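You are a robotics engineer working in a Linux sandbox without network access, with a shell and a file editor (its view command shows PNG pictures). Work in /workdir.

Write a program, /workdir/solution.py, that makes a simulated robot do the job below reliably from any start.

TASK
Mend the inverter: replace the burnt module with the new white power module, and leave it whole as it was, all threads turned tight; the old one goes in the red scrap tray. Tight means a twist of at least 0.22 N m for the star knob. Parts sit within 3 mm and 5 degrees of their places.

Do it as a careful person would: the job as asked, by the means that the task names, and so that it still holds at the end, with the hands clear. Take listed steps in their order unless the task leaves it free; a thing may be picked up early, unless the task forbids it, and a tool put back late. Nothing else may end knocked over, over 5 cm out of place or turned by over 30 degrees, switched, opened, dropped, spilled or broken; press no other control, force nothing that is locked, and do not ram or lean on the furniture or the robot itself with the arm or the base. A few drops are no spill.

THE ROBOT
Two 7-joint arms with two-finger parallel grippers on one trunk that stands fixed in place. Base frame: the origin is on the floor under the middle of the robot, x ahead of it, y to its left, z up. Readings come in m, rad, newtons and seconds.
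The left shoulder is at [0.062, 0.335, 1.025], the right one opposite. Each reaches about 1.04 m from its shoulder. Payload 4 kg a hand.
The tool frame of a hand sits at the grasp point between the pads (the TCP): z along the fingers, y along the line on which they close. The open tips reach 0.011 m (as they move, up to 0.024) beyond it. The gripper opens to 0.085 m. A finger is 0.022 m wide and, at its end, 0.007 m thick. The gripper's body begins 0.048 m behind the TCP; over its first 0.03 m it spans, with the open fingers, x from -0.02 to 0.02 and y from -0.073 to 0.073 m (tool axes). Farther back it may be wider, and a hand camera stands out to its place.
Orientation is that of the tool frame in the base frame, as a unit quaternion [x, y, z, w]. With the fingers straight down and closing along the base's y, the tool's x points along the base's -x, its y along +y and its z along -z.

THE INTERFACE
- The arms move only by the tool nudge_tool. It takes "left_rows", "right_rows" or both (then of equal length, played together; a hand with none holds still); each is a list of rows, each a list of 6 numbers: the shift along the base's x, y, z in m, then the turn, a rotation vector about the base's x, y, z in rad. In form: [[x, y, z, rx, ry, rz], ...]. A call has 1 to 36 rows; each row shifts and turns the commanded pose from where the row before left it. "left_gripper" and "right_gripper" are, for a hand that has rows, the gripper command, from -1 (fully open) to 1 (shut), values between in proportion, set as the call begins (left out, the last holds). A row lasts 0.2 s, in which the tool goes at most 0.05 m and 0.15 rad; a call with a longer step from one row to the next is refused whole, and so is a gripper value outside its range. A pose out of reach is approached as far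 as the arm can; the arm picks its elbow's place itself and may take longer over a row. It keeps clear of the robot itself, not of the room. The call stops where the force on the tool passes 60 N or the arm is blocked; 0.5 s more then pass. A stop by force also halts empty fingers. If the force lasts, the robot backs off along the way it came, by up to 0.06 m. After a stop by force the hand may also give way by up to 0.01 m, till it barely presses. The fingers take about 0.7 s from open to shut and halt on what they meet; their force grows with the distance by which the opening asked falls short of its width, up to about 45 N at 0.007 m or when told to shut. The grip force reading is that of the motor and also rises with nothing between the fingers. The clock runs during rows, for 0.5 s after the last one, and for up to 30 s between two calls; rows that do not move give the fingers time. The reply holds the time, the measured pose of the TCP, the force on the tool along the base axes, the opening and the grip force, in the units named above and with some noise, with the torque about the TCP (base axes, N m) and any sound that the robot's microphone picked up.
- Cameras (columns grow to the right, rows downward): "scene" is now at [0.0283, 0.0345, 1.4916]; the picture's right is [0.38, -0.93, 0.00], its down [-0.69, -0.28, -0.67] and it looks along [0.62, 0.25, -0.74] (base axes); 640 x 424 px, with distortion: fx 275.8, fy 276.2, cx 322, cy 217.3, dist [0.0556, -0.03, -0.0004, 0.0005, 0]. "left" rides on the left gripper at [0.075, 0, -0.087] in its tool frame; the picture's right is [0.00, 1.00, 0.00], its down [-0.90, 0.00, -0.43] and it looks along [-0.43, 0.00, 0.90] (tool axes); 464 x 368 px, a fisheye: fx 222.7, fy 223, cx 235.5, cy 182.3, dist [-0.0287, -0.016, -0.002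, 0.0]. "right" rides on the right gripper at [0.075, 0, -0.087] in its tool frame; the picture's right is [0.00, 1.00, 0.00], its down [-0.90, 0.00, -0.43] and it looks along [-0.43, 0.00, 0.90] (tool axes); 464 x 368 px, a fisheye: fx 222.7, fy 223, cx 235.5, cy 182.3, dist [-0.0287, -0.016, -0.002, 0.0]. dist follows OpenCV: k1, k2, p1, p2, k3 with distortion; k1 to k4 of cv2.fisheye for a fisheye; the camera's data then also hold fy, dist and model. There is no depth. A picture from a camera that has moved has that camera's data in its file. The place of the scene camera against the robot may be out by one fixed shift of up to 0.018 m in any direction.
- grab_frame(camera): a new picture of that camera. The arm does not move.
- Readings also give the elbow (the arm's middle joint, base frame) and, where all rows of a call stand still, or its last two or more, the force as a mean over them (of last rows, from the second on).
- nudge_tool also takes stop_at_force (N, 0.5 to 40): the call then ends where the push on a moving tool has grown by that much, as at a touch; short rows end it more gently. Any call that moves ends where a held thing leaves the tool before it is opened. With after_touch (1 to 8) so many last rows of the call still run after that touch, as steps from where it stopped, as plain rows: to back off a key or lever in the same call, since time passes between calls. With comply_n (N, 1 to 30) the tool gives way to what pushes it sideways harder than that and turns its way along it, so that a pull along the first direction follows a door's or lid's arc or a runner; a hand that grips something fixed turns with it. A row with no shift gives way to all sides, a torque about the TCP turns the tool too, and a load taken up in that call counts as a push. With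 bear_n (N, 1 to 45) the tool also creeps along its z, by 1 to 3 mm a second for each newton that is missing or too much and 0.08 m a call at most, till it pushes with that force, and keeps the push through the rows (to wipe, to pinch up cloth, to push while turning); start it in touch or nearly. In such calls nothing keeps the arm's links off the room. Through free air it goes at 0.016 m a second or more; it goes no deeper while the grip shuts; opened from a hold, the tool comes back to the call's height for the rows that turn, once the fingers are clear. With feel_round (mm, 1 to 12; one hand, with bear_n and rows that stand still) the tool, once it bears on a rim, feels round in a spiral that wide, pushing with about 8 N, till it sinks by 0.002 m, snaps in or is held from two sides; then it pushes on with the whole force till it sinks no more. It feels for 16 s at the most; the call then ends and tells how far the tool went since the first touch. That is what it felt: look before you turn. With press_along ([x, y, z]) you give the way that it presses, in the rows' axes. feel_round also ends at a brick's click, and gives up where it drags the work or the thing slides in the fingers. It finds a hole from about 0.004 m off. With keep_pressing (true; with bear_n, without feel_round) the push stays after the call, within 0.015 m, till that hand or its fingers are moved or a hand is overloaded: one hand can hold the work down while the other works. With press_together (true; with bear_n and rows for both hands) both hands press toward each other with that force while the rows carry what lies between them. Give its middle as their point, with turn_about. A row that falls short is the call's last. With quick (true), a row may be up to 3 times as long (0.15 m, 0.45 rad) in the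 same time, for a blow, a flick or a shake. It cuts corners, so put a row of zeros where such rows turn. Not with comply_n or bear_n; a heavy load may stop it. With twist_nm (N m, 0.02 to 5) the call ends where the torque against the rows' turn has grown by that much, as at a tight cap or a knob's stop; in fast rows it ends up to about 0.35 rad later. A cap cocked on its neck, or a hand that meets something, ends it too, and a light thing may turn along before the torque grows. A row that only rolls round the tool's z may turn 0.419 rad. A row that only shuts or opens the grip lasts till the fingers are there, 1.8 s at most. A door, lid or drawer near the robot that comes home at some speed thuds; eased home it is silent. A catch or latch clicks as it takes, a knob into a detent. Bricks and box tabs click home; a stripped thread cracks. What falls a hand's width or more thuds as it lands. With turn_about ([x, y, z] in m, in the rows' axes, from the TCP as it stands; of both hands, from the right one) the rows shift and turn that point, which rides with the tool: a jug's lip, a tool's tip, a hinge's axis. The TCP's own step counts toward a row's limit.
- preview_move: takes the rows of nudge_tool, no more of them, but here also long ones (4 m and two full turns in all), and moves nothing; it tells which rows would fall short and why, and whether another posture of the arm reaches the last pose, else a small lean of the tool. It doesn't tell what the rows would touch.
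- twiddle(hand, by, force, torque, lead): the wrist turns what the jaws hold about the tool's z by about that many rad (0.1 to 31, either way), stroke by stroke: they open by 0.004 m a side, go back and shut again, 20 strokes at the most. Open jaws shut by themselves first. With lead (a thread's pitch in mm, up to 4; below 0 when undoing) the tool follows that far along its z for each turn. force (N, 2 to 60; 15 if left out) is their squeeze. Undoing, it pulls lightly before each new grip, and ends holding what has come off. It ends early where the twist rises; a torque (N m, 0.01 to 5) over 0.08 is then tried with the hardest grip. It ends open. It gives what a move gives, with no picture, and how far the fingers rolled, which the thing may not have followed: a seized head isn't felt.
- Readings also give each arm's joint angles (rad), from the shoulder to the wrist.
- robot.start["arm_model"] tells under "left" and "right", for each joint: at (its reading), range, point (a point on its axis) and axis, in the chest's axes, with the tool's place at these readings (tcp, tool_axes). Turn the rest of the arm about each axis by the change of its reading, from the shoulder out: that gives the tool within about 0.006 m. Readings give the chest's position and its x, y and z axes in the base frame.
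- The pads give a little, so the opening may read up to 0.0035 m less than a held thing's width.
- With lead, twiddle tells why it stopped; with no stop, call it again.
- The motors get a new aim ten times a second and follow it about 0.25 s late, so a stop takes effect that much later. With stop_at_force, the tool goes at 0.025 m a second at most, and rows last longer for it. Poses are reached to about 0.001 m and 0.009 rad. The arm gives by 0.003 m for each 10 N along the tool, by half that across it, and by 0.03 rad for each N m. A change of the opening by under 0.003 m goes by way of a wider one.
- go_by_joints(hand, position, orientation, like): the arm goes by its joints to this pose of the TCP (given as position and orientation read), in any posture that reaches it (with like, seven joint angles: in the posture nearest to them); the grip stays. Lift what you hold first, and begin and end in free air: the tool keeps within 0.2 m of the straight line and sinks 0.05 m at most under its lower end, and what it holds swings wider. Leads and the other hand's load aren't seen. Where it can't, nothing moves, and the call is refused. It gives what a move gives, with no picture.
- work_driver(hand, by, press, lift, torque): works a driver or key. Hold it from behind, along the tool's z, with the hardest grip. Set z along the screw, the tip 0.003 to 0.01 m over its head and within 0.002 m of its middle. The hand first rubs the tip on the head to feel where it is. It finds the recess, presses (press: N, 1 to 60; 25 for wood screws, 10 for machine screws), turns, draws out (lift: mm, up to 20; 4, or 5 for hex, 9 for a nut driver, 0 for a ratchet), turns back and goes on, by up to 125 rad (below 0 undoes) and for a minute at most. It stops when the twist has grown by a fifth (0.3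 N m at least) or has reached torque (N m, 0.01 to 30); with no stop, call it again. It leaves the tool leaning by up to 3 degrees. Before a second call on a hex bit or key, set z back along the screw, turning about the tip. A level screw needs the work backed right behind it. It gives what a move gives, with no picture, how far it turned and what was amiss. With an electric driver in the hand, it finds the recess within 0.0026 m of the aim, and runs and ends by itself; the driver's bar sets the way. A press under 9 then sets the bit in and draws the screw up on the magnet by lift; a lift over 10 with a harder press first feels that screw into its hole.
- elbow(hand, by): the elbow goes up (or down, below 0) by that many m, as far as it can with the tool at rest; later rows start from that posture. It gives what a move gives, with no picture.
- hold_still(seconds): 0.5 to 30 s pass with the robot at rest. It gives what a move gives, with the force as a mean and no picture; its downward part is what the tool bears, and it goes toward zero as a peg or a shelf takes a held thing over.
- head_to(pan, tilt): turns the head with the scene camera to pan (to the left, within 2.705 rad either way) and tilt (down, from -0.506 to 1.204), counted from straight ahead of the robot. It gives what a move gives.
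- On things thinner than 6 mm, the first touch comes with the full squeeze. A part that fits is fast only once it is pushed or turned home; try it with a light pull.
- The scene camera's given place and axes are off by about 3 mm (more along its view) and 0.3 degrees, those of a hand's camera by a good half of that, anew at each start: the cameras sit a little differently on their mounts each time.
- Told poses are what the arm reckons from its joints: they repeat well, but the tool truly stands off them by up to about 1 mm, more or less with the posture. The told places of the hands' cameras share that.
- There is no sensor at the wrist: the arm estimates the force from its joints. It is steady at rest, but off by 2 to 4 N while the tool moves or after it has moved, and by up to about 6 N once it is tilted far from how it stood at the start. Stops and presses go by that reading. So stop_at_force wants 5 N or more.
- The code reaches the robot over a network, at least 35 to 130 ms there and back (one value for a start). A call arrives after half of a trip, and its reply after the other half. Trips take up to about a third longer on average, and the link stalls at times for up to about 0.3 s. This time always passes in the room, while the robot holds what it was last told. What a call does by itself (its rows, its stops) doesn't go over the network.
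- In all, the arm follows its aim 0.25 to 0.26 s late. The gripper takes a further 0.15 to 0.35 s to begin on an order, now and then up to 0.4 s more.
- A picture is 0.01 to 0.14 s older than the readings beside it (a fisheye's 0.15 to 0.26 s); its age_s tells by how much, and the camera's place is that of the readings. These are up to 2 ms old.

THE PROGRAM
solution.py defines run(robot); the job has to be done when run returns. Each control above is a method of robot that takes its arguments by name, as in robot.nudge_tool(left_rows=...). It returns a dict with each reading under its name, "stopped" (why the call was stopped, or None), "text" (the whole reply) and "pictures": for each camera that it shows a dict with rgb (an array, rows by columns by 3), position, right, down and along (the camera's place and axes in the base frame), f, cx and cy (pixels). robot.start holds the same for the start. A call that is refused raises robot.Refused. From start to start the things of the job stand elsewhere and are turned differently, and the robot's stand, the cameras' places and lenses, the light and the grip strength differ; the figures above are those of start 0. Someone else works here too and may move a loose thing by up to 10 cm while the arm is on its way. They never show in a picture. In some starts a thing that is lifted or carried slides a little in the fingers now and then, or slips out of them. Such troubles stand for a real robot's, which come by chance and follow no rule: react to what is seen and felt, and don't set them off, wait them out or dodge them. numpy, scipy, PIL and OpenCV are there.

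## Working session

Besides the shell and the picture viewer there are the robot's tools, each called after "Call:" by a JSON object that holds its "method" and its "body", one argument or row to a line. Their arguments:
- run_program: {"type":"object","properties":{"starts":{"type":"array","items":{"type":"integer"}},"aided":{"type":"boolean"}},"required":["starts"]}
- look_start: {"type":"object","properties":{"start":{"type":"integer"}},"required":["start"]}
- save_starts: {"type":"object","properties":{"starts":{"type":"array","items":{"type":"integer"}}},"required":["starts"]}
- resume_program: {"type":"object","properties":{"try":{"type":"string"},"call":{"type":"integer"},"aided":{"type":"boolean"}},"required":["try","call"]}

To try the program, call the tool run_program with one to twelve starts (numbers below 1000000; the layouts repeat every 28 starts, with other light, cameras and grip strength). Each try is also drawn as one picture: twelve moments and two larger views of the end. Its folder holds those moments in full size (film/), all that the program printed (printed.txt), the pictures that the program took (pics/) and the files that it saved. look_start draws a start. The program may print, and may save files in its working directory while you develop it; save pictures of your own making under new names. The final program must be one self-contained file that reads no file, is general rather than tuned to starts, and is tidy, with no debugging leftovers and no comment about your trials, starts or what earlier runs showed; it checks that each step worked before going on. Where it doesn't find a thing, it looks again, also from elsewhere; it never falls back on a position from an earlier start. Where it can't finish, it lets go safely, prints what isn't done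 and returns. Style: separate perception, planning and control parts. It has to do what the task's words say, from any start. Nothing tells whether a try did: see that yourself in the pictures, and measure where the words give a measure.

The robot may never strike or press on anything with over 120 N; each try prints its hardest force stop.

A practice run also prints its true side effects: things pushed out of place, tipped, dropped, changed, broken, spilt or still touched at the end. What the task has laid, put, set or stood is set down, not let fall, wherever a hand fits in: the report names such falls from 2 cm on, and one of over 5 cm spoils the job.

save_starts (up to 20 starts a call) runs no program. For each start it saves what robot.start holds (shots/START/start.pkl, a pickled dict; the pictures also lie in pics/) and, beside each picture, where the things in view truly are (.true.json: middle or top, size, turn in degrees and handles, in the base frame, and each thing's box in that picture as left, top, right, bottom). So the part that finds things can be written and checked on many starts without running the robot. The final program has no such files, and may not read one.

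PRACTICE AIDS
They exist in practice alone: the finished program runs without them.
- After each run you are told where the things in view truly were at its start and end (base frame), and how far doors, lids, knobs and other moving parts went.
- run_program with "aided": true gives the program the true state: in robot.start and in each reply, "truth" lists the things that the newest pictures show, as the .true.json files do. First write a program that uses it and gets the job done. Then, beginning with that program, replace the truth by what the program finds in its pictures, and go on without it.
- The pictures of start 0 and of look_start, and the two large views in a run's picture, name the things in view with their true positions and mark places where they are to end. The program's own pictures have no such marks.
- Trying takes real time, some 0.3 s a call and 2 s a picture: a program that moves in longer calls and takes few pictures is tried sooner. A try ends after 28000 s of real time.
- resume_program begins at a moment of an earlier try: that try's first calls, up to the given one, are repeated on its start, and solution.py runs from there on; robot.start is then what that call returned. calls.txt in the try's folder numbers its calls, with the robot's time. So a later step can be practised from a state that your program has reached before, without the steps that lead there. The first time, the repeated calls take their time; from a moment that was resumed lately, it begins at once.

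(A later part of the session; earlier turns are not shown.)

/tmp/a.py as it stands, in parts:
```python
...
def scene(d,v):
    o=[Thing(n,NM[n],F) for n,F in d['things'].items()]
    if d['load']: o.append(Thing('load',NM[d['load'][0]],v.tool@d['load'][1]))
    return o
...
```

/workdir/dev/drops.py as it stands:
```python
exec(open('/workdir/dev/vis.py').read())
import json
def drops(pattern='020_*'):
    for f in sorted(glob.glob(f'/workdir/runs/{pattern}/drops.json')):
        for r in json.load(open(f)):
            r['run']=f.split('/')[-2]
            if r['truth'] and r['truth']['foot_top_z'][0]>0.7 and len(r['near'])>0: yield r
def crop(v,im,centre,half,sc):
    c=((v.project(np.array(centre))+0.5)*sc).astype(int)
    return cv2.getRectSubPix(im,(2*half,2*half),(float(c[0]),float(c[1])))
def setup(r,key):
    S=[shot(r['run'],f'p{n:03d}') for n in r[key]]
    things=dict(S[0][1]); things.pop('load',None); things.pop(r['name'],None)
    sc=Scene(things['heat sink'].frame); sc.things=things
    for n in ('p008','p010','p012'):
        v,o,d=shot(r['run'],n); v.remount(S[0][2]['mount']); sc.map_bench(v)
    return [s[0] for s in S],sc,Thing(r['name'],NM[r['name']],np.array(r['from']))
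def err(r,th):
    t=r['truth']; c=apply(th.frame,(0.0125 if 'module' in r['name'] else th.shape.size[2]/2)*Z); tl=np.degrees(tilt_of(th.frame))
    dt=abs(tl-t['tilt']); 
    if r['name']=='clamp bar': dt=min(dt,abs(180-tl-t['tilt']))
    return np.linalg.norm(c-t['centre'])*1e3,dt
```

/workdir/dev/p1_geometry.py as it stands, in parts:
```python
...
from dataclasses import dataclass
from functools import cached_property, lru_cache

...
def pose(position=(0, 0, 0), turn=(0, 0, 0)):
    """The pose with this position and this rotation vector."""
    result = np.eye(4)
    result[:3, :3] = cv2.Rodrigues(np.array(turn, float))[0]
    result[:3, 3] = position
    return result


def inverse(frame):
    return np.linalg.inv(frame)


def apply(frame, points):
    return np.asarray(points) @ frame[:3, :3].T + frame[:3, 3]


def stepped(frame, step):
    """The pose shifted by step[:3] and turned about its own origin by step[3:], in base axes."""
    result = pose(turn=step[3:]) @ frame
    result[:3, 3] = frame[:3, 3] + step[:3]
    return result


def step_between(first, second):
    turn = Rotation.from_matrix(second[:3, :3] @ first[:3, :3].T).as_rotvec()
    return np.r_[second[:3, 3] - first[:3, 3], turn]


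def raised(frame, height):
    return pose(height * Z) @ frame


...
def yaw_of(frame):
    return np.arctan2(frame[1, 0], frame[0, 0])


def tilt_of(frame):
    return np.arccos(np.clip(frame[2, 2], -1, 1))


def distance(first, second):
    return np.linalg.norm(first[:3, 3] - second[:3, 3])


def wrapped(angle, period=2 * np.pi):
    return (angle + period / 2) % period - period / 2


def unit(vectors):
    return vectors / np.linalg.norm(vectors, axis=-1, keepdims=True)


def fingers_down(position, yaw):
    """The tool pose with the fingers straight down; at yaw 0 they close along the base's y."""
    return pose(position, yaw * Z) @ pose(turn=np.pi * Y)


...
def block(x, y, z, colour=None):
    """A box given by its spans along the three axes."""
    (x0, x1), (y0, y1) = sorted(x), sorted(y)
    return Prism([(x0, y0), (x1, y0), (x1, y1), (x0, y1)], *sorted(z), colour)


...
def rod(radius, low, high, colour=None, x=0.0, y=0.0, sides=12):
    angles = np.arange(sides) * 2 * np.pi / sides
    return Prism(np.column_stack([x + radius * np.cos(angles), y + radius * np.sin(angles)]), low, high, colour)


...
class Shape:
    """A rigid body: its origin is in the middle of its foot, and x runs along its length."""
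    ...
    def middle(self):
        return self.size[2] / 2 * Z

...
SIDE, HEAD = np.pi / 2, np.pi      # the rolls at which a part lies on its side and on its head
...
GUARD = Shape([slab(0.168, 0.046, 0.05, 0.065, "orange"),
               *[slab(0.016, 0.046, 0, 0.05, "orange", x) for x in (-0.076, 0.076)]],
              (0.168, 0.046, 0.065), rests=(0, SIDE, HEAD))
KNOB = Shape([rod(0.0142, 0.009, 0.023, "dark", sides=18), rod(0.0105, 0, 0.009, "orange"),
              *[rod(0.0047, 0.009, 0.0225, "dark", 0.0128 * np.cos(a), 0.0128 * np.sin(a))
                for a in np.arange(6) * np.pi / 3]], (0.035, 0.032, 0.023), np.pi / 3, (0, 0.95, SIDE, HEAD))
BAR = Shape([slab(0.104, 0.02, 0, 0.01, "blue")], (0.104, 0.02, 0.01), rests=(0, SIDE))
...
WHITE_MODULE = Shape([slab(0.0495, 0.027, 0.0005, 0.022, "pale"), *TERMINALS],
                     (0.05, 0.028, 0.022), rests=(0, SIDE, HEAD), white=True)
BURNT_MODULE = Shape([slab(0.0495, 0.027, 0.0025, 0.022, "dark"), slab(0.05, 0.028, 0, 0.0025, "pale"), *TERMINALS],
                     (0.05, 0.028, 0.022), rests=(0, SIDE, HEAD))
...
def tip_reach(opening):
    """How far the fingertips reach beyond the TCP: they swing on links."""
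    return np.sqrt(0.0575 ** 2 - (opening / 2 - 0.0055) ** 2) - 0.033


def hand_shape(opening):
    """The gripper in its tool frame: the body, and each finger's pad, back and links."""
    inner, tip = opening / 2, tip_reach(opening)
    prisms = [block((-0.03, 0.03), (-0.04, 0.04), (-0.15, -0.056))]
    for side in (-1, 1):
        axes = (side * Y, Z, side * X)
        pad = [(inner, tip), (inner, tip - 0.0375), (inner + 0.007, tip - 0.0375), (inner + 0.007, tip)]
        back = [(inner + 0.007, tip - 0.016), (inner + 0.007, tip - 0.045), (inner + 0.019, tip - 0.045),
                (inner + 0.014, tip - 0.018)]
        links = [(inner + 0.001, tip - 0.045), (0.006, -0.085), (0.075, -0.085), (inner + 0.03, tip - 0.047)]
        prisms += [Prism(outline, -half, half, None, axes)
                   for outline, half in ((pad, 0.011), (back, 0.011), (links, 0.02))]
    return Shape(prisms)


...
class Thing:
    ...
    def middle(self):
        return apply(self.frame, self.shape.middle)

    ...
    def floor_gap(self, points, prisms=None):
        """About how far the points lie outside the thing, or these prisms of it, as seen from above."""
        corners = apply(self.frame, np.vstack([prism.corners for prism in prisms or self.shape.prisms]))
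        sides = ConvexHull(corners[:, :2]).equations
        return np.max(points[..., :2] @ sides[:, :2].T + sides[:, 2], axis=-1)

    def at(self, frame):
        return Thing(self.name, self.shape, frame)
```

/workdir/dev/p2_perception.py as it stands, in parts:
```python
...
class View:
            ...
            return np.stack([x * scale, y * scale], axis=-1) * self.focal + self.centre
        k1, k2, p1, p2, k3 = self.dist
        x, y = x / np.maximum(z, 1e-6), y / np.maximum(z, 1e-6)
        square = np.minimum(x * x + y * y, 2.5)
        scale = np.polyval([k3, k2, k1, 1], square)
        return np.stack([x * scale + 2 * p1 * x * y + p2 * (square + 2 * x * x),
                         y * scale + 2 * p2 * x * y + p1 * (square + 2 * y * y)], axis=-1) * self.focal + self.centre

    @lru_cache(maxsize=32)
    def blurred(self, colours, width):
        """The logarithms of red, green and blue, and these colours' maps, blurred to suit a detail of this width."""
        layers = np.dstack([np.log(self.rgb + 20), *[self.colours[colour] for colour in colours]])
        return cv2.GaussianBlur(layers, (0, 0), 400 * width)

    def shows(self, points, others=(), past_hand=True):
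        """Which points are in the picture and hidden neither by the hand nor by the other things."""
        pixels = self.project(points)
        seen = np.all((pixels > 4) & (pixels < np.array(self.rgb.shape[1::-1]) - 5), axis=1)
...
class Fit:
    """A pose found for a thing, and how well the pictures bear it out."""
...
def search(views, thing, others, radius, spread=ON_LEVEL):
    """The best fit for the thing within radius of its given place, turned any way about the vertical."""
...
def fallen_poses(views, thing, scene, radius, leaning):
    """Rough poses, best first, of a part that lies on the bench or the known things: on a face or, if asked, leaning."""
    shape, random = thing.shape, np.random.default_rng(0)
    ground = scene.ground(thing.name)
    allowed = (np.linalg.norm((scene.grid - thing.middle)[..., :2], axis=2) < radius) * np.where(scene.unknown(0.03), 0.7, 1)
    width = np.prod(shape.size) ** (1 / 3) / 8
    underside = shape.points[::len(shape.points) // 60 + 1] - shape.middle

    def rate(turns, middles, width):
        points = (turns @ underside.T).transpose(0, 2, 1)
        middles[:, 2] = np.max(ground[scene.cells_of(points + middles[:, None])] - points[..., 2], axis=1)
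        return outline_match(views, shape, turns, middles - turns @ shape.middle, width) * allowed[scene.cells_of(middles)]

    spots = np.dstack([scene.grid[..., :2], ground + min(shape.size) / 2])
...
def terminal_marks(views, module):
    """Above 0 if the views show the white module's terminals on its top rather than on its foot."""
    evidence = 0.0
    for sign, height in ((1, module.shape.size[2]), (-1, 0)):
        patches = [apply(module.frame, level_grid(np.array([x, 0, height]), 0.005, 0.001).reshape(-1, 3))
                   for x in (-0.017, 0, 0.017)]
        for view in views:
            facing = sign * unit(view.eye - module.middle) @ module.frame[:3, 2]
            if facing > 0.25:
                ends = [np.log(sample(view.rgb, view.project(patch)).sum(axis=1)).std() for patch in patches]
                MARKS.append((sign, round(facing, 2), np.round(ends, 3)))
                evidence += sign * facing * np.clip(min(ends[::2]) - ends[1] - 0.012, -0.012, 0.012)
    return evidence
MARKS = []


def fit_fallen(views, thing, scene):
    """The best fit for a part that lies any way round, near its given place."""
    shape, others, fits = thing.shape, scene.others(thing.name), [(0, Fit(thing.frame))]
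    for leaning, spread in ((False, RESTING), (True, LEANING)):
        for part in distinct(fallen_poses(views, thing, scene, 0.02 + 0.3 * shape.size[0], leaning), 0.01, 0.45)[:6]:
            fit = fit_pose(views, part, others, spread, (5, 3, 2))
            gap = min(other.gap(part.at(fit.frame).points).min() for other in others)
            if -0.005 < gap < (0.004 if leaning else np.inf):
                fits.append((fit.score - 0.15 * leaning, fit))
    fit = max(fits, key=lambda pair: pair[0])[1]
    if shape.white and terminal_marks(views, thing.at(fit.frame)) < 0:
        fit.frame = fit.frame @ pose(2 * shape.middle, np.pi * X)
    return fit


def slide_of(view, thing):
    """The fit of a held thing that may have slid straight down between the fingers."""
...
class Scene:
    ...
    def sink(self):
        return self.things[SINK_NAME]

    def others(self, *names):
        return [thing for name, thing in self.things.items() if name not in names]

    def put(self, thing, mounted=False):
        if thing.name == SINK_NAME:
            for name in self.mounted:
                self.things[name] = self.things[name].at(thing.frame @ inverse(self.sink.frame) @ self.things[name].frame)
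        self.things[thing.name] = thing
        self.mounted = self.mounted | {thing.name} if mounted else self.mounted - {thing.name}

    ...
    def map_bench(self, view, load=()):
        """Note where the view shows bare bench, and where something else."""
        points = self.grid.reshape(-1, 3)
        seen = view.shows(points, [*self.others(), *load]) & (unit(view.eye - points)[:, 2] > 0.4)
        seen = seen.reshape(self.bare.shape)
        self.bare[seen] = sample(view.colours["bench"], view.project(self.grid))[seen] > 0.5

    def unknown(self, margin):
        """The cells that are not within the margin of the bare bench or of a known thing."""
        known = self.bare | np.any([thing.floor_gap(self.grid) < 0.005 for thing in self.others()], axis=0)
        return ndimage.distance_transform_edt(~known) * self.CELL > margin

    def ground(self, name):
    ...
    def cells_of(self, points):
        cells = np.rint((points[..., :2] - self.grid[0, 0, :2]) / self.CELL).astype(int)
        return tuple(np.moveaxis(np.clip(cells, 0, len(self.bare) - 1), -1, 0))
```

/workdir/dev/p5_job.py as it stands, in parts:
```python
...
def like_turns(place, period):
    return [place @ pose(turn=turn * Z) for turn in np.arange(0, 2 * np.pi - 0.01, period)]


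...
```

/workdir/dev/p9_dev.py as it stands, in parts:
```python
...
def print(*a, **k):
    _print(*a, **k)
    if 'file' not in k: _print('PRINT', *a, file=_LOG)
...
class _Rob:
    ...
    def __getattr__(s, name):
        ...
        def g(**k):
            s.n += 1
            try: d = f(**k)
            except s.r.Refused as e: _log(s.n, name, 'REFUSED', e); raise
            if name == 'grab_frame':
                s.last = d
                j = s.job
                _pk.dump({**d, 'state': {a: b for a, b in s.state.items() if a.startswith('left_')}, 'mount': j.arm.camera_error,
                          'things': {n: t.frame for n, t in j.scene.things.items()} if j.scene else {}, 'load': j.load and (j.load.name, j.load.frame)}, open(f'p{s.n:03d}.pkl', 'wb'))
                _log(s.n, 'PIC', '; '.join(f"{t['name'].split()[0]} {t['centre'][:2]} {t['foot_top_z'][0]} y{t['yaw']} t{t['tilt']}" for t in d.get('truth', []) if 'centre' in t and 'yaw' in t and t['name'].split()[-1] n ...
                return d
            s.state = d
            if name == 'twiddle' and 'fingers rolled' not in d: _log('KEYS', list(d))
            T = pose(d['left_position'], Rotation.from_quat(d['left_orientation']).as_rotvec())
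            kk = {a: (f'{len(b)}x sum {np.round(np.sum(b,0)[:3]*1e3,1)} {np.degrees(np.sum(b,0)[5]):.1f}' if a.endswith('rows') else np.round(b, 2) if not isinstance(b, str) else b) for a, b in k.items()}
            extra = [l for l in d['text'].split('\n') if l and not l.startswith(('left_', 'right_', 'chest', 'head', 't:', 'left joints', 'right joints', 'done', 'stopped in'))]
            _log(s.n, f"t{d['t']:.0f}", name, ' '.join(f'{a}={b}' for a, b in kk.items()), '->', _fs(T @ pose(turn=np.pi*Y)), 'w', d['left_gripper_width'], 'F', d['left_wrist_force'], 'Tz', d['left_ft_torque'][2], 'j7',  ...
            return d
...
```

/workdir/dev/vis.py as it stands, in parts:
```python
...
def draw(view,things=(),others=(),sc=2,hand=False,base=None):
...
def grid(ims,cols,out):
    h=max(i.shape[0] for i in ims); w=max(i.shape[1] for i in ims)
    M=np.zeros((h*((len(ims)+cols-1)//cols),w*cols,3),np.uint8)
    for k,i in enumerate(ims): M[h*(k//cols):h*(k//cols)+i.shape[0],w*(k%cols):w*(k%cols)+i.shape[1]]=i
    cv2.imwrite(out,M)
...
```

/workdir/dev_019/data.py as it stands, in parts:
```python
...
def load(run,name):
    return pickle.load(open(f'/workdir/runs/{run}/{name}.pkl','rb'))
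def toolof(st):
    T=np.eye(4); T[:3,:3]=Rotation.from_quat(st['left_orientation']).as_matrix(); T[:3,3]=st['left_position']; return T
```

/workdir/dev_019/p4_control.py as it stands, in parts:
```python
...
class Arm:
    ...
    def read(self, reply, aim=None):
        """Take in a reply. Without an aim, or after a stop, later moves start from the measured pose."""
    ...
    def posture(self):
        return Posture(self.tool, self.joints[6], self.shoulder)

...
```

```bash
cd /workdir && export OMP_NUM_THREADS=1; python3 - <<'E'
import glob,re,collections
import numpy as np
D=collections.defaultdict(list)
for f in sorted(glob.glob('runs/0[12][09]*/log.txt')):
    for l in open(f):
        m=re.search(r'left_gripper=(\S+) ->.* w (\S+) F',l)
        if m and float(m[1])<0.99:
            w=(1-float(m[1]))*0.085/2; D[round(w,3)].append(float(m[2])-w)
for k,v in sorted(D.items()): print(k,len(v),np.round(np.percentile(v,[0,1,50,99,100])*1e3,1))
S=collections.defaultdict(list)
for f in sorted(glob.glob('runs/019*/log.txt')):
    step=''
    for l in open(f):
        if l.startswith('== do'): step=l.split()[2]
        m=re.search(r'fit_pose ([a-z ]+?) \[.*vis (\S+) conf (\S+) ref (\S+)',l)
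        if m: S[step,m[1]].append([float(x) for x in m.groups()[1:]])
for k,v in S.items():
    v=np.array(v); print(k,len(v),'vis',v[:,0].min(),'conf',np.percentile(v[:,1],[0,10,50]).round(2),'ref',np.percentile(v[:,2],[50,90,100]).round(2))
E
sed -n 1,22p runs/019_start27/log.txt | cut -c1-200
```

```text
0.014 1 [-0.1 -0.1 -0.1 -0.1 -0.1]
0.04 82 [-0.4 -0.4  0.4  0.7  0.9]
0.044 2 [-0.3 -0.3  0.2  0.7  0.7]
0.054 83 [-0.4 -0.4  0.2  0.9  0.9]
0.066 62 [-0.3 -0.1  0.1  0.7  0.7]
0.068 1 [0. 0. 0. 0. 0.]
0.07 81 [-0.5 -0.5  0.3  0.8  0.9]
0.085 375 [-32.2  -0.3   0.2   0.3   0.3]
('take_off_guard', 'guard') 24 vis 0.47 conf [0.99 0.99 1.  ] ref [0. 0. 0.]
('take_off_knob', 'heat sink') 12 vis 1.0 conf [0.97 0.98 1.  ] ref [0. 0. 0.]
('take_off_knob', 'knob') 48 vis 1.0 conf [0.15 0.22 0.55] ref [0.33 0.42 0.5 ]
('take_off_bar', 'heat sink') 12 vis 1.0 conf [0.96 0.99 1.  ] ref [0. 0. 0.]
('take_off_bar', 'clamp bar') 30 vis 0.58 conf [0.75 0.9  0.98] ref [0.   0.02 0.15]
('find_burnt_module', 'heat sink') 11 vis 1.0 conf [0.96 0.99 1.  ] ref [0. 0. 0.]
('scrap_burnt_module', 'heat sink') 11 vis 1.0 conf [0.97 0.99 1.  ] ref [0. 0. 0.]
('scrap_burnt_module', 'burnt module') 22 vis 0.49 conf [0.36 0.38 0.48] ref [0.11 0.27 0.27]
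('scrap_burnt_module', 'scrap tray') 22 vis 1.0 conf [0.74 0.79 0.89] ref [0.02 0.03 0.04]
('fit_new_module', 'new module') 24 vis 0.69 conf [0.83 0.86 0.98] ref [0.  0.  0.1]
('fit_new_module', 'heat sink') 12 vis 0.83 conf [0.93 0.97 0.99] ref [0. 0. 0.]
('fit_bar', 'clamp bar') 35 vis 0.64 conf [0.   0.93 1.  ] ref [0.   0.02 1.  ]
('fit_bar', 'heat sink') 22 vis 0.92 conf [0.95 0.98 1.  ] ref [0. 0. 0.]
('fit_knob', 'knob') 22 vis 0.48 conf [0.53 0.54 0.84] ref [0. 0. 0.]
('fit_knob', 'heat sink') 11 vis 0.98 conf [0.96 0.99 1.  ] ref [0. 0. 0.]
('tighten_knob', 'heat sink') 22 vis 1.0 conf [0.94 0.97 1.  ] ref [0. 0. 0.]
('tighten_knob', 'knob') 44 vis 1.0 conf [0.05 0.19 0.57] ref [0.3  0.45 0.61]
('tighten_knob', 'clamp bar') 11 vis 0.69 conf [0.72 0.77 0.95] ref [0.02 0.13 0.19]
('fit_guard', 'guard') 36 vis 0.46 conf [0.01 0.99 1.  ] ref [0.   0.   0.97]
('fit_guard', 'heat sink') 22 vis 0.44 conf [0.91 0.99 1.  ] ref [0.   0.   0.01]
== do survey
1 t2 nudge_tool right_rows=8x sum [ -42.5 -300.6   83.3] 0.0 -> [ 481.4  438.2 1065.5] yaw -0.1 tilt 0.0 w 0.0853 F [0.2, -1.2, -0.2] Tz -0.07 j7 -2.41  
2 t3 nudge_tool left_rows=1x sum [0. 0. 0.] 0.0 left_gripper=-1.0 -> [ 481.3  438.4 1065.5] yaw 0.0 tilt 0.0 w 0.0853 F [0.1, -1.0, -0.1] Tz -0.07 j7 -2.41  
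3 PIC white [0.665, 0.321] 0.783 y-90.0 t0; white [0.565, 0.16] 0.74 y-138.0 t0; blue [0.665, 0.285] 0.805 y-90.0 t0; orange [0.665, 0.285] 0.783 y-90.0 t0; burnt [0.665, 0.249] 0.783 y-90.0 t0; finne
      search guard [664.3 280.8 792.1] yaw 89.9 tilt 0.0 moved [ -46.    22.7  112.1   -0.     0.  1568.6] vis 1.00 conf 0.85 ref 0.00 
      search guard [664.3 280.9 792.1] yaw 89.9 tilt 0.0 moved [  -4.1   36.8   62.1   -0.     0.  1568.4] vis 1.00 conf 0.86 ref 0.00 
      search guard [664.1 280.9 792.3] yaw 89.9 tilt 0.0 moved [  37.8   51.    12.3   -0.     0.  1568.7] vis 1.00 conf 0.86 ref 0.00 
      search guard [663.8 280.7 792.6] yaw 89.9 tilt 0.0 moved [  79.4   64.9  -37.4   -0.     0.  1568.5] vis 1.00 conf 0.86 ref 0.00 
      search guard [663.7 280.6 792.7] yaw 89.9 tilt 0.0 moved [ 121.3   79.   -87.3   -0.     0.  1568.5] vis 1.00 conf 0.86 ref 0.00 
4 t9 go_by_joints hand=left position=[0.57 0.24 1.02] like=[ 0.2  0.8  0.4  1.1 -0.3  1.3 -1.4] orientation=[ 0.71  0.71 -0.    0.  ] -> [ 572.3  242.2 1019.7] yaw -89.8 tilt 0.2 w 0.0853 F [-0.9, 0.0
5 PIC white [0.665, 0.321] 0.783 y-90.0 t0; white [0.565, 0.16] 0.74 y-138.0 t0; blue [0.665, 0.285] 0.805 y-90.0 t0; orange [0.665, 0.285] 0.783 y-90.0 t0; burnt [0.665, 0.249] 0.783 y-90.0 t0; finne
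      search guard [665.9 283.7 781.2] yaw 90.0 tilt 0.0 moved [  1.6   2.8 -11.    0.   -0.    2.2] vis 1.00 conf 0.99 ref 0.00 
6 t13 nudge_tool left_rows=13x sum [93.6 41.5  0. ] 84.1 -> [ 665.7  284.1 1020. ] yaw -6.1 tilt 0.3 w 0.0853 F [0.1, -1.0, 0.1] Tz 0.01 j7 -2.857  
7 t16 nudge_tool left_rows=13x sum [  0.1  -0.2 -58.7] 0.2 stop_at_force=15 -> [665.7 283.4 961.4] yaw -5.6 tilt 0.3 w 0.0853 F [1.3, 0.5, 1.2] Tz -0.04 j7 -2.824  
8 PIC white [0.665, 0.321] 0.783 y-90.0 t0; white [0.565, 0.16] 0.74 y-138.0 t0; blue [0.665, 0.285] 0.805 y-90.0 t0; orange [0.665, 0.285] 0.783 y-90.0 t0; burnt [0.665, 0.249] 0.783 y-90.0 t0; finne
9 t22 nudge_tool left_rows=24x sum [0.1 0.2 0. ] -171.9 -> [666.  283.8 961.7] yaw -177.6 tilt 0.5 w 0.0853 F [0.5, -0.7, -0.6] Tz -0.08 j7 -0.07  
10 PIC white [0.665, 0.321] 0.783 y-90.0 t0; white [0.565, 0.16] 0.74 y-138.0 t0; blue [0.665, 0.285] 0.805 y-90.0 t0; orange [0.665, 0.285] 0.783 y-90.0 t0; burnt [0.665, 0.249] 0.783 y-90.0 t0; finn
11 t25 nudge_tool left_rows=13x sum [-0.1 -0.   0. ] 87.7 -> [666.  283.4 961.1] yaw -89.8 tilt 0.1 w 0.0853 F [1.2, -0.4, 0.5] Tz -0.21 j7 -1.471  
12 PIC white [0.665, 0.321] 0.783 y-90.0 t0; white [0.565, 0.16] 0.74 y-138.0 t0; blue [0.665, 0.285] 0.805 y-90.0 t0; orange [0.665, 0.285] 0.783 y-90.0 t0; burnt [0.665, 0.249] 0.783 y-90.0 t0; finn
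13 t27 nudge_tool left_rows=3x sum [-0.1  0.2  0. ] -0.1 -> [665.9 283.5 961.1] yaw -89.9 tilt 0.2 w 0.0853 F [1.0, 0.1, 0.5] Tz -0.2 j7 -1.47  
14 t31 nudge_tool left_rows=16x sum [ -0.    0.1 -70. ] -0.0 stop_at_force=15 -> [665.6 283.5 890.8] yaw -89.9 tilt 0.4 w 0.0853 F [0.9, -0.7, 1.0] Tz -0.05 j7 -1.438  
15 PIC white [0.665, 0.321] 0.783 y-90.0 t0; white [0.565, 0.16] 0.74 y-138.0 t0; blue [0.665, 0.285] 0.805 y-90.0 t0; orange [0.665, 0.285] 0.783 y-90.0 t0; burnt [0.665, 0.249] 0.783 y-90.0 t0; finn
```

```bash
cd /workdir && grep -h "left_gripper=-1.0" runs/0[12][09]*/log.txt | grep -v "w 0.08" | cut -c1-300; cp -r dev dev_mid && python3 - <<'E'
import re
p='dev/p2_perception.py'; s=open(p).read()
s=s.replace("""                MARKS.append((sign, round(facing, 2), np.round(ends, 3)))
                evidence += sign * facing * np.clip(min(ends[::2]) - ends[1] - 0.012, -0.012, 0.012)
    return evidence
MARKS = []
""","""                evidence += sign * facing * np.clip(min(ends[::2]) - ends[1] - 0.025, -0.025, 0.025)
    return evidence
""")
s=s.replace("""    allowed = (np.linalg.norm((scene.grid - thing.middle)[..., :2], axis=2) < radius) * np.where(scene.unknown(0.03), 0.7, 1)
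""","""    allowed = np.linalg.norm((scene.grid - thing.middle)[..., :2], axis=2) < radius
    allowed = allowed * np.where(scene.strangeness() > 0.03, 0.7, 1)
""")
s=s.replace('''    def unknown(self, margin):
        """The cells that are not within the margin of the bare bench or of a known thing."""
        known = self.bare | np.any([thing.floor_gap(self.grid) < 0.005 for thing in self.others()], axis=0)
        return ndimage.distance_transform_edt(~known) * self.CELL > margin
''','''    def covered(self, things):
        """The cells that these things stand on."""
        return np.any([thing.floor_gap(self.grid) < self.CELL for thing in things], axis=0)

    def strangeness(self):
        """For each cell, how far it is from the bare bench and from the known things."""
        return ndimage.distance_transform_edt(~(self.bare | self.covered(self.others()))) * self.CELL
''')
s=s.replace('''    shape, others, fits = thing.shape, scene.others(thing.name), [(0, Fit(thing.frame))]
''','''    shape, others, fits = thing.shape, scene.others(thing.name), [(0, Fit(thing.frame))]
    views = [view for view in views if view.shows(thing.middle[None], others)[0]] or views
''')
s=s.replace('''        fit.frame = fit.frame @ pose(2 * shape.middle, np.pi * X)
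    return fit
''','''        fit.frame = fit.frame @ pose(2 * shape.middle, np.pi * X)
    if tilt_of(fit.frame) < 0.1 and abs(fit.frame[2, 3] - scene.level) < 0.004:
        fit.frame = pose([*fit.frame[:2, 3], scene.level], yaw_of(fit.frame) * Z)
    return fit
''')
open(p,'w').write(s)

p='dev/p1_geometry.py'; s=open(p).read()
s=s.replace('''def distance(first, second):''','''def lean_of(tool):
    return np.pi - tilt_of(tool)


def distance(first, second):''')
s=s.replace('''def unit(vectors):''','''def like_turns(frame, period):
    """The pose, turned about its own z by every multiple of the period."""
    return [frame @ pose(turn=turn * Z) for turn in np.arange(0, 2 * np.pi - 0.01, period)]


def unit(vectors):''')
s=s.replace('''def hand_shape(opening):''','''@lru_cache(maxsize=32)
def hand_shape(opening):''')
open(p,'w').write(s)
E
cat > dev/p3_planning.py <<'E'


# ======================================================================================
# Planning: grips, places and paths
# ======================================================================================

CAMERA = block((0.03, 0.105), (-0.025, 0.025), (-0.13, -0.072))
WRIST = rod(0.046, -0.3, -0.15, sides=6)


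@lru_cache(maxsize=32)
def hand_and_wrist(opening):
    return Shape([*hand_shape(opening).prisms, CAMERA, WRIST])


@dataclass(eq=False)
class Grip:
    tips: np.ndarray               # the pose of the fingertips in the part's frame
    width: float
    opening: float                 # of the fingers before and after

    def tool(self, frame, lean=0.0, depth=0.0):
        """The tool's pose at a part with this frame, leaning about the closing line and reaching deeper."""
        return frame @ self.tips @ pose(turn=lean * Y) @ pose((depth - tip_reach(self.width)) * Z)


ACROSS, END_TO_END, TOP_TO_FOOT = fingers_down((0, 0, 0), 0), fingers_down((0, 0, 0), np.pi / 2), pose(turn=SIDE * X)

GRIPS = {                          # by which a part is taken off and fitted
    GUARD: Grip(raised(ACROSS, 0.036), 0.046, 0.07),
    KNOB: Grip(raised(ACROSS, 0.006), 0.032, 0.054),
    BAR: Grip(raised(ACROSS, 0.003), 0.02, 0.04),
    **dict.fromkeys((WHITE_MODULE, BURNT_MODULE), Grip(raised(END_TO_END, 0.01), 0.05, 0.066)),
}
HOLDS = {                          # by which it can be picked up from any side
    GUARD: [Grip(raised(ACROSS, 0.0575), 0.046, 0.07), Grip(raised(TOP_TO_FOOT, 0.0575), 0.015, 0.04),
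            Grip(pose((0.076, 0, 0.025)) @ END_TO_END, 0.016, 0.04)],
    KNOB: [Grip(raised(ACROSS, 0.016), 0.032, 0.05), Grip(raised(END_TO_END, 0.016), 0.034, 0.05)],
    BAR: [Grip(raised(ACROSS, 0.005), 0.02, 0.034), Grip(pose((0.035, 0, 0.005)) @ ACROSS, 0.02, 0.034),
          Grip(raised(TOP_TO_FOOT, 0.005), 0.01, 0.026)],
    **dict.fromkeys((WHITE_MODULE, BURNT_MODULE), [Grip(raised(line, 0.011), width, width + 0.015) for line, width in
                                                   ((END_TO_END, 0.05), (ACROSS, 0.028), (TOP_TO_FOOT, 0.022))]),
}


def standoff(tool):
    """Where the hand begins its way in to this pose, and ends its way out."""
    return tool @ pose(-(0.035 + 0.03 * lean_of(tool)) * Z)


@dataclass
class Posture:
    """What the planner needs to know of the arm."""
    tool: np.ndarray
    wrist: float                   # the angle of the last joint
    shoulder: np.ndarray

    UPPER_ARM, FOREARM, HAND = 0.42, 0.315, 0.31
    SPAN = 0.727                   # the most from the shoulder to the wrist

    def bearing(self, point):
        return np.arctan2(*(point - self.shoulder)[1::-1])

    def shape_at(self, tool):
        """With the elbow up: how far the wrist is from the shoulder, how far it is bent, and how it is rolled."""
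        line = apply(tool, -self.HAND * Z) - self.shoulder
        span, line = np.linalg.norm(line), unit(line)
        along = np.clip((span ** 2 + self.FOREARM ** 2 - self.UPPER_ARM ** 2) / (2 * span * self.FOREARM), -1, 1)
        x, y, z = (along * line - np.sqrt(1 - along ** 2) * unit(Z - line[2] * line)) @ tool[:3, :3]
        return span, np.arctan2(np.hypot(x, y), z), -np.arctan2(y, x)

    def twist_to(self, goal):
        """The twist about the tool's z that leads to the goal within the last joint's range, and its angle there."""
        turn = self.tool[:3, :3].T @ goal[:3, :3]
        twist = np.arctan2(turn[1, 0] - turn[0, 1], turn[0, 0] + turn[1, 1])
        wrist = self.wrist + twist + wrapped(self.shape_at(goal)[2] - self.shape_at(self.tool)[2] - twist)
        return twist + wrapped(wrist) - wrist, wrapped(wrist)

    def reaches(self, goal):
        span, bend, _ = self.shape_at(goal)
        return span < self.SPAN and 0.35 < bend < 1.95 and abs(self.twist_to(goal)[1]) < 2.8

    def awkwardness(self, goal):
        twist, wrist = self.twist_to(goal)
        return 0.02 * abs(twist) + 0.05 * abs(wrist + 1) + 20 * max(abs(wrist) - 2.65, 0)

    def within_reach(self, goal):
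        """The goal, with the fingers leaning outward as far as is needed for the arm to get there."""
        axis = unit(np.cross(goal[:3, 3] - self.shoulder, Z))
        leaning = [stepped(goal, np.r_[0, 0, 0, lean * axis]) for lean in np.arange(0, 0.7, 0.02)]
        return next((tool for tool in leaning if self.shape_at(tool)[0] < self.SPAN), leaning[-1])


class Room:
    """What the hand may meet while it handles a part: the bench, the other things, and whatever else stands about."""

    def __init__(self, scene, name):
        self.scene, self.things = scene, scene.others(name)
        strangeness = scene.strangeness()
        self.heights = scene.level + np.where(strangeness > 0.011, np.minimum(0.01 + 2 * strangeness, 0.25), 0)
        bare = ndimage.binary_closing(scene.bare) & ~scene.covered(self.things)
        self.space = ndimage.distance_transform_edt(bare) * scene.CELL

    def gap(self, points):
        return min(thing.gap(points).min() for thing in self.things)

    def hand_gap(self, tool, opening):
        """How near the hand comes to the bench and the known things."""
        hand = Thing("hand", hand_and_wrist(opening), tool)
        return min(hand.points[:, 2].min() - self.scene.level, self.gap(hand.points),
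                   hand.gap(self.scene.sink.points).min())

    def crowding(self, tool, opening):
        """A cost for how near the hand comes to the known things and to the unknown."""
        points = apply(tool, hand_and_wrist(opening).points)
        overlap = np.maximum(self.heights[self.scene.cells_of(points)] - points[:, 2], 0).mean()
        return min(40 * overlap, 0.8) + 1000 * max(0.002 - self.hand_gap(tool, opening), 0)

    def admits(self, tool, grip, part):
        """Whether the open hand has room on its way to the part, which lies as given."""
        for share in (0, 0.33, 0.67, 1):
            frame = stepped(tool, share * step_between(tool, standoff(tool)))
            if (self.hand_gap(frame, grip.opening) < 0.002
                    or part.gap(apply(frame, hand_and_wrist(grip.opening).points)).min() < 0.003):
                return False
        return True


def plan_grip(scene, part, posture):
    """The tool's pose for the part's own grip, and whether the part lies so that the hand can take it thus."""
    grip, room = GRIPS[part.shape], Room(scene, part.name)
    tool = min((grip.tool(frame) for frame in like_turns(part.frame, part.shape.period)),
               key=lambda tool: posture.awkwardness(tool) + room.crowding(tool, grip.opening))
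    return tool, lean_of(tool) < 0.1 and posture.reaches(standoff(tool)) and room.hand_gap(tool, grip.opening) > 0.001


def plan_release(scene, places, load, opening, posture):
    """Of these poses for the held part, the one that the hand serves best."""
    room = Room(scene, load.name)

    def cost(place):
        tool = place @ inverse(load.frame)
        return posture.awkwardness(tool) + room.crowding(tool, opening)
    return min(places, key=cost)


def plan_parking(room, part, posture):
    """A place near by on the bare bench, with room for the hand, for the part turned as it is; or None."""
    scene, (length, *sides) = room.scene, part.shape.size
    width = sides[0] if tilt_of(part.frame) < 0.1 else max(sides)
    spine = np.linspace(-0.5, 0.5, 7)[:, None] * (length - width / 2) * part.frame[:3, 0]
    space = np.min([room.space[scene.cells_of(scene.grid + point)] for point in spine], axis=0) - width / 2
    reach = np.linalg.norm((scene.grid - posture.shoulder)[..., :2], axis=-1)
    cost = np.linalg.norm(scene.grid - part.middle, axis=-1) - 8 * np.minimum(space, 0.06)
    cost[(space < 0.025) | (reach > 0.67) | (reach < 0.42)] = np.inf
    if np.isinf(cost.min()):
        return None
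    spot = scene.grid[np.unravel_index(np.argmin(cost), cost.shape)]
    return pose(spot - [*part.middle[:2], part.points[:, 2].min()]) @ part.frame


def rests_of(part, level):
    """The poses in which the part can lie on the bench, but for its place and its turn about the vertical."""
    frames = [frame for roll in part.shape.rests for frame in like_turns(pose(turn=roll * X), part.shape.period)]
    return [pose([*part.frame[:2, 3], level - part.at(frame).points[:, 2].min()]) @ frame for frame in frames]


def holds_of(part, posture):
    """All ways to take hold of the part that the arm can reach: a cost, the grip, the part's frame, the tool."""
    for grip, frame, lean in product(HOLDS[part.shape], like_turns(part.frame, part.shape.period), np.arange(48) * np.pi / 24):
        if lean_of(grip.tool(frame, lean)) < 1.1:
            for depth in (0.01, 0.005, 0.001, -0.003):
                for tool in like_turns(grip.tool(frame, lean, depth), np.pi):
                    if posture.reaches(tool) and posture.reaches(raised(standoff(tool), 0.03)):
                        lever = np.linalg.norm(grip.tips[:2, 3])
                        yield lean_of(tool) ** 2 - 40 * depth + 10 * lever + posture.awkwardness(tool), grip, frame, tool


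def plan_regrip(scene, part, posture):
    """How to move a part to a free place and leave it as upright as may be: grip, part, tool and place; or None."""
    room, rests, options = Room(scene, part.name), rests_of(part, scene.level), []
    for cost, grip, frame, tool in holds_of(part, posture):
        corners = np.vstack([prism.corners for prism in hand_and_wrist(grip.width).prisms])
        for rest in rests:
            ends = tool, rest @ inverse(frame) @ tool
            if lean_of(ends[1]) < 1.1 and all(apply(end, corners)[:, 2].min() > scene.level + 0.0025 for end in ends):
                options.append((5 * tilt_of(rest) + cost + lean_of(ends[1]) ** 2, grip, frame, tool, rest))
    for _, grip, frame, tool, rest in sorted(options, key=lambda option: option[0]):
        if room.admits(tool, grip, part):
            place = plan_laying(room, part.at(rest), inverse(frame) @ tool, grip, posture)
            if place is not None:
                return grip, part.at(frame), tool, place
    return None


def plan_laying(room, part, held, grip, posture):
    """The best free place for a part that is to rest as given, with the tool at this pose in its frame; or None."""
    options = []
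    for yaw in np.arange(12) * np.pi / 6:
        place = plan_parking(room, part.at(stepped(part.frame, np.r_[0, 0, 0, yaw * Z])), posture)
        if place is None:
            continue
        tool = place @ held
        if posture.reaches(tool) and posture.reaches(raised(standoff(tool), 0.03)) and room.admits(tool, grip, part.at(place)):
            # A part that needs another roll is best left with the line that it rolls about pointing at the arm.
            askew = abs(place[:2, 2] @ unit((place[:3, 3] - posture.shoulder)[:2]))
            options.append((askew + posture.awkwardness(tool) + room.crowding(tool, grip.opening), place))
    return min(options, key=lambda option: option[0])[1] if options else None


def straight_path(start, goal, pace, twist=0.0):
    """Poses from the start to the goal, at most pace apart, with this twist about the tool's z on the way."""
    step = step_between(start, goal @ pose(turn=-twist * Z))
    count = int(max(np.linalg.norm(step[:3]) / pace, (abs(twist) + np.linalg.norm(step[3:])) / 0.14)) + 1
    return [stepped(start, share * step) @ pose(turn=share * twist * Z) for share in np.arange(1, count + 1) / count]


def plan_crossing(scene, posture, start, goal, points):
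    """A path up and across to over the goal, as low as the points that ride with the tool allow."""
    twist, _ = posture.twist_to(goal)
    floor = scene.level + (0.075 if np.linalg.norm(step_between(start, goal)[:2]) > 0.03 else 0.01)
    for height in max(start[2, 3], goal[2, 3]) + np.arange(0, 0.2, 0.005):
        ends = [raised(end, height - end[2, 3]) for end in (start, goal)]
        swept = np.vstack([apply(frame, points) for frame in [ends[0], *straight_path(*ends, 0.01, twist)]])
        low = swept[swept[:, 2] < max(thing.points[:, 2].max() for thing in scene.others()) + 0.02]
        if swept[:, 2].min() > floor and all(np.all(thing.gap(low) > 0.01) for thing in scene.others()):
            break
    ends = [posture.within_reach(end) for end in ends]
    return straight_path(start, ends[0], 0.02) + straight_path(*ends, 0.03, twist)
E
sed -i 's/^from functools import cached_property, lru_cache/&\nfrom itertools import product/' dev/p1_geometry.py
cat > /tmp/t2.py <<'E'
exec(open('/workdir/dev/drops.py').read())
import time,sys
from multiprocessing import Pool
def one(r):
    V,sc,th=setup(r,'near'); th=th.at(pose(np.array(r['truth']['centre'])+[.005,.005,0]-th.shape.middle))
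    f=fit_fallen(V,th,sc); th=th.at(f.frame); sc.put(th)
    for v in V: sc.map_bench(v)
    d=load(r['run'],'p%03d'%r['near'][-1])
    return r,f,sc,(toolof(d['state']),d['state']['left_joint angles'][6])
if __name__=='__main__':
    cv2.setNumThreads(1)
    R=sorted([r for r in drops()],key=lambda r:r['name'])
    with Pool(2) as p: L=p.map(one,R)
    out=[]
    for i,(r,f,sc,po) in enumerate(L):
        print(f"{r['run'][-2:]} {r['name'][:5]} t{r['truth']['tilt']:<3} "+'%.2f %2.0fmm %3.0fd'%(f.score,*err(r,sc.things[r['name']])),end='\n' if i%4==3 else '  || ')
        out.append((r,{n:t.frame for n,t in sc.things.items()},sc.bare,po))
    pickle.dump(out,open('/tmp/fallen.pkl','wb'))
E
export OMP_NUM_THREADS=1; time python3 /tmp/t2.py
```

```text
121 t431 nudge_tool left_rows=1x sum [0. 0. 0.] 0.0 left_gripper=-1.0 -> [664.8 371.  828.4] yaw -90.0 tilt 0.3 w 0.0684 F [-1.7, 1.2, -0.4] Tz -0.03 j7 -1.304 stopped in row 1: the force on the tool passed its limit at 60 N (the readings are from after the stop); the commanded pose is now the measu
121 t439 nudge_tool left_rows=1x sum [0. 0. 0.] 0.0 left_gripper=-1.0 -> [666.  469.4 830.1] yaw -90.4 tilt 0.1 w 0.0528 F [-0.5, -0.4, -1.9] Tz 0.16 j7 -1.159 stopped in row 1: the force on the tool passed its limit at 60 N (the readings are from after the stop); the commanded pose is now the measu
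138 t465 nudge_tool left_rows=1x sum [0. 0. 0.] 0.0 left_gripper=-1.0 -> [665.7 371.4 830.4] yaw -89.9 tilt 0.6 w 0.0576 F [-1.9, -1.9, -1.2] Tz -0.08 j7 -1.3 stopped in row 1: the force on the tool passed its limit at 60 N (the readings are from after the stop); the commanded pose is now the measur
28 burnt t90  0.58  2mm   0d  || 30 burnt t0   0.59  4mm   0d  || 32 burnt t0   0.58  1mm   0d  || 33 burnt t32  0.48  3mm 112d
35 burnt t180 0.96  1mm   0d  || 37 burnt t0   0.71  5mm   0d  || 38 burnt t90  0.56  1mm   0d  || 39 burnt t90  0.56  2mm   0d
28 clamp t0   0.84  1mm   0d  || 30 clamp t180 0.78  2mm   0d  || 32 clamp t180 0.88  1mm   0d  || 33 clamp t0   0.82  1mm   0d
34 clamp t0   0.93  1mm   0d  || 38 clamp t90  0.92  2mm   0d  || 39 clamp t0   0.83  1mm   0d  || 31 guard t0   0.90  1mm   0d
32 guard t90  0.95  1mm   0d  || 33 guard t86  0.97  2mm   0d  || 34 guard t0   0.90  1mm   0d  || 35 guard t90  0.96  1mm   0d
36 guard t16  0.98  1mm   0d  || 37 guard t180 0.94  1mm   0d  || 38 guard t43  0.96  1mm   0d  || 39 guard t90  0.99  1mm   0d
28 knob t54  0.63  2mm   0d  || 30 knob t57  0.86  2mm   3d  || 31 knob t0   0.79  0mm   0d  || 32 knob t53  0.69  2mm   1d
34 knob t90  0.49  9mm  36d  || 35 knob t0   0.82  1mm   0d  || 36 knob t180 0.62  1mm   0d  || 37 knob t55  0.77  1mm   1d
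38 knob t180 0.60  2mm   0d  || 39 knob t180 0.63  1mm   0d  || 28 new m t0   1.00  1mm   0d  || 31 new m t0   0.32 49mm 122d
32 new m t0   0.59  1mm   0d  || 33 new m t0   0.96  2mm   0d  || 35 new m t90  0.96  1mm   0d  || 37 new m t0   1.00  1mm   0d
39 new m t0   1.00  1mm   0d  || 
real	2m27.689s
user	4m20.423s
sys	0m10.518s
```

```bash
cd /workdir && export OMP_NUM_THREADS=1; cat > /tmp/t3.py <<'E'
exec(open('/workdir/dev/drops.py').read())
L=pickle.load(open('/tmp/fallen.pkl','rb'))
ims=[]
for r,th,bare,po in L:
    if (r['run'][-2:],r['name'][:3]) in (('31','new'),('34','kno')):
        print(r['truth'], th[r['name']][:3,3])
        V,sc,t=setup(r,'near')
        for v in (V*3)[:3]:
            print(v.shows(np.array([r['truth']['centre']]),sc.others(r['name'])))
            ims.append(crop(v,draw(v,[t.at(th[r['name']])],sc.others()),r['truth']['centre'],170,2))
grid(ims,3,'/tmp/a.png')
E
python3 /tmp/t3.py
```

```text
{'name': 'star knob', 'centre': [0.808, 0.399, 0.756], 'size': [0.035, 0.032, 0.023], 'yaw': -149.0, 'tilt': 90, 'foot_top_z': [0.74, 0.772]} [0.8109 0.3988 0.7442]
[ True]
[ True]
[ True]
{'name': 'white power module', 'centre': [0.665, 0.32, 0.795], 'size': [0.028, 0.05, 0.025], 'yaw': -90.0, 'tilt': 0, 'foot_top_z': [0.783, 0.808]} [0.6931 0.3133 0.8366]
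[False]
[False]
[False]
```

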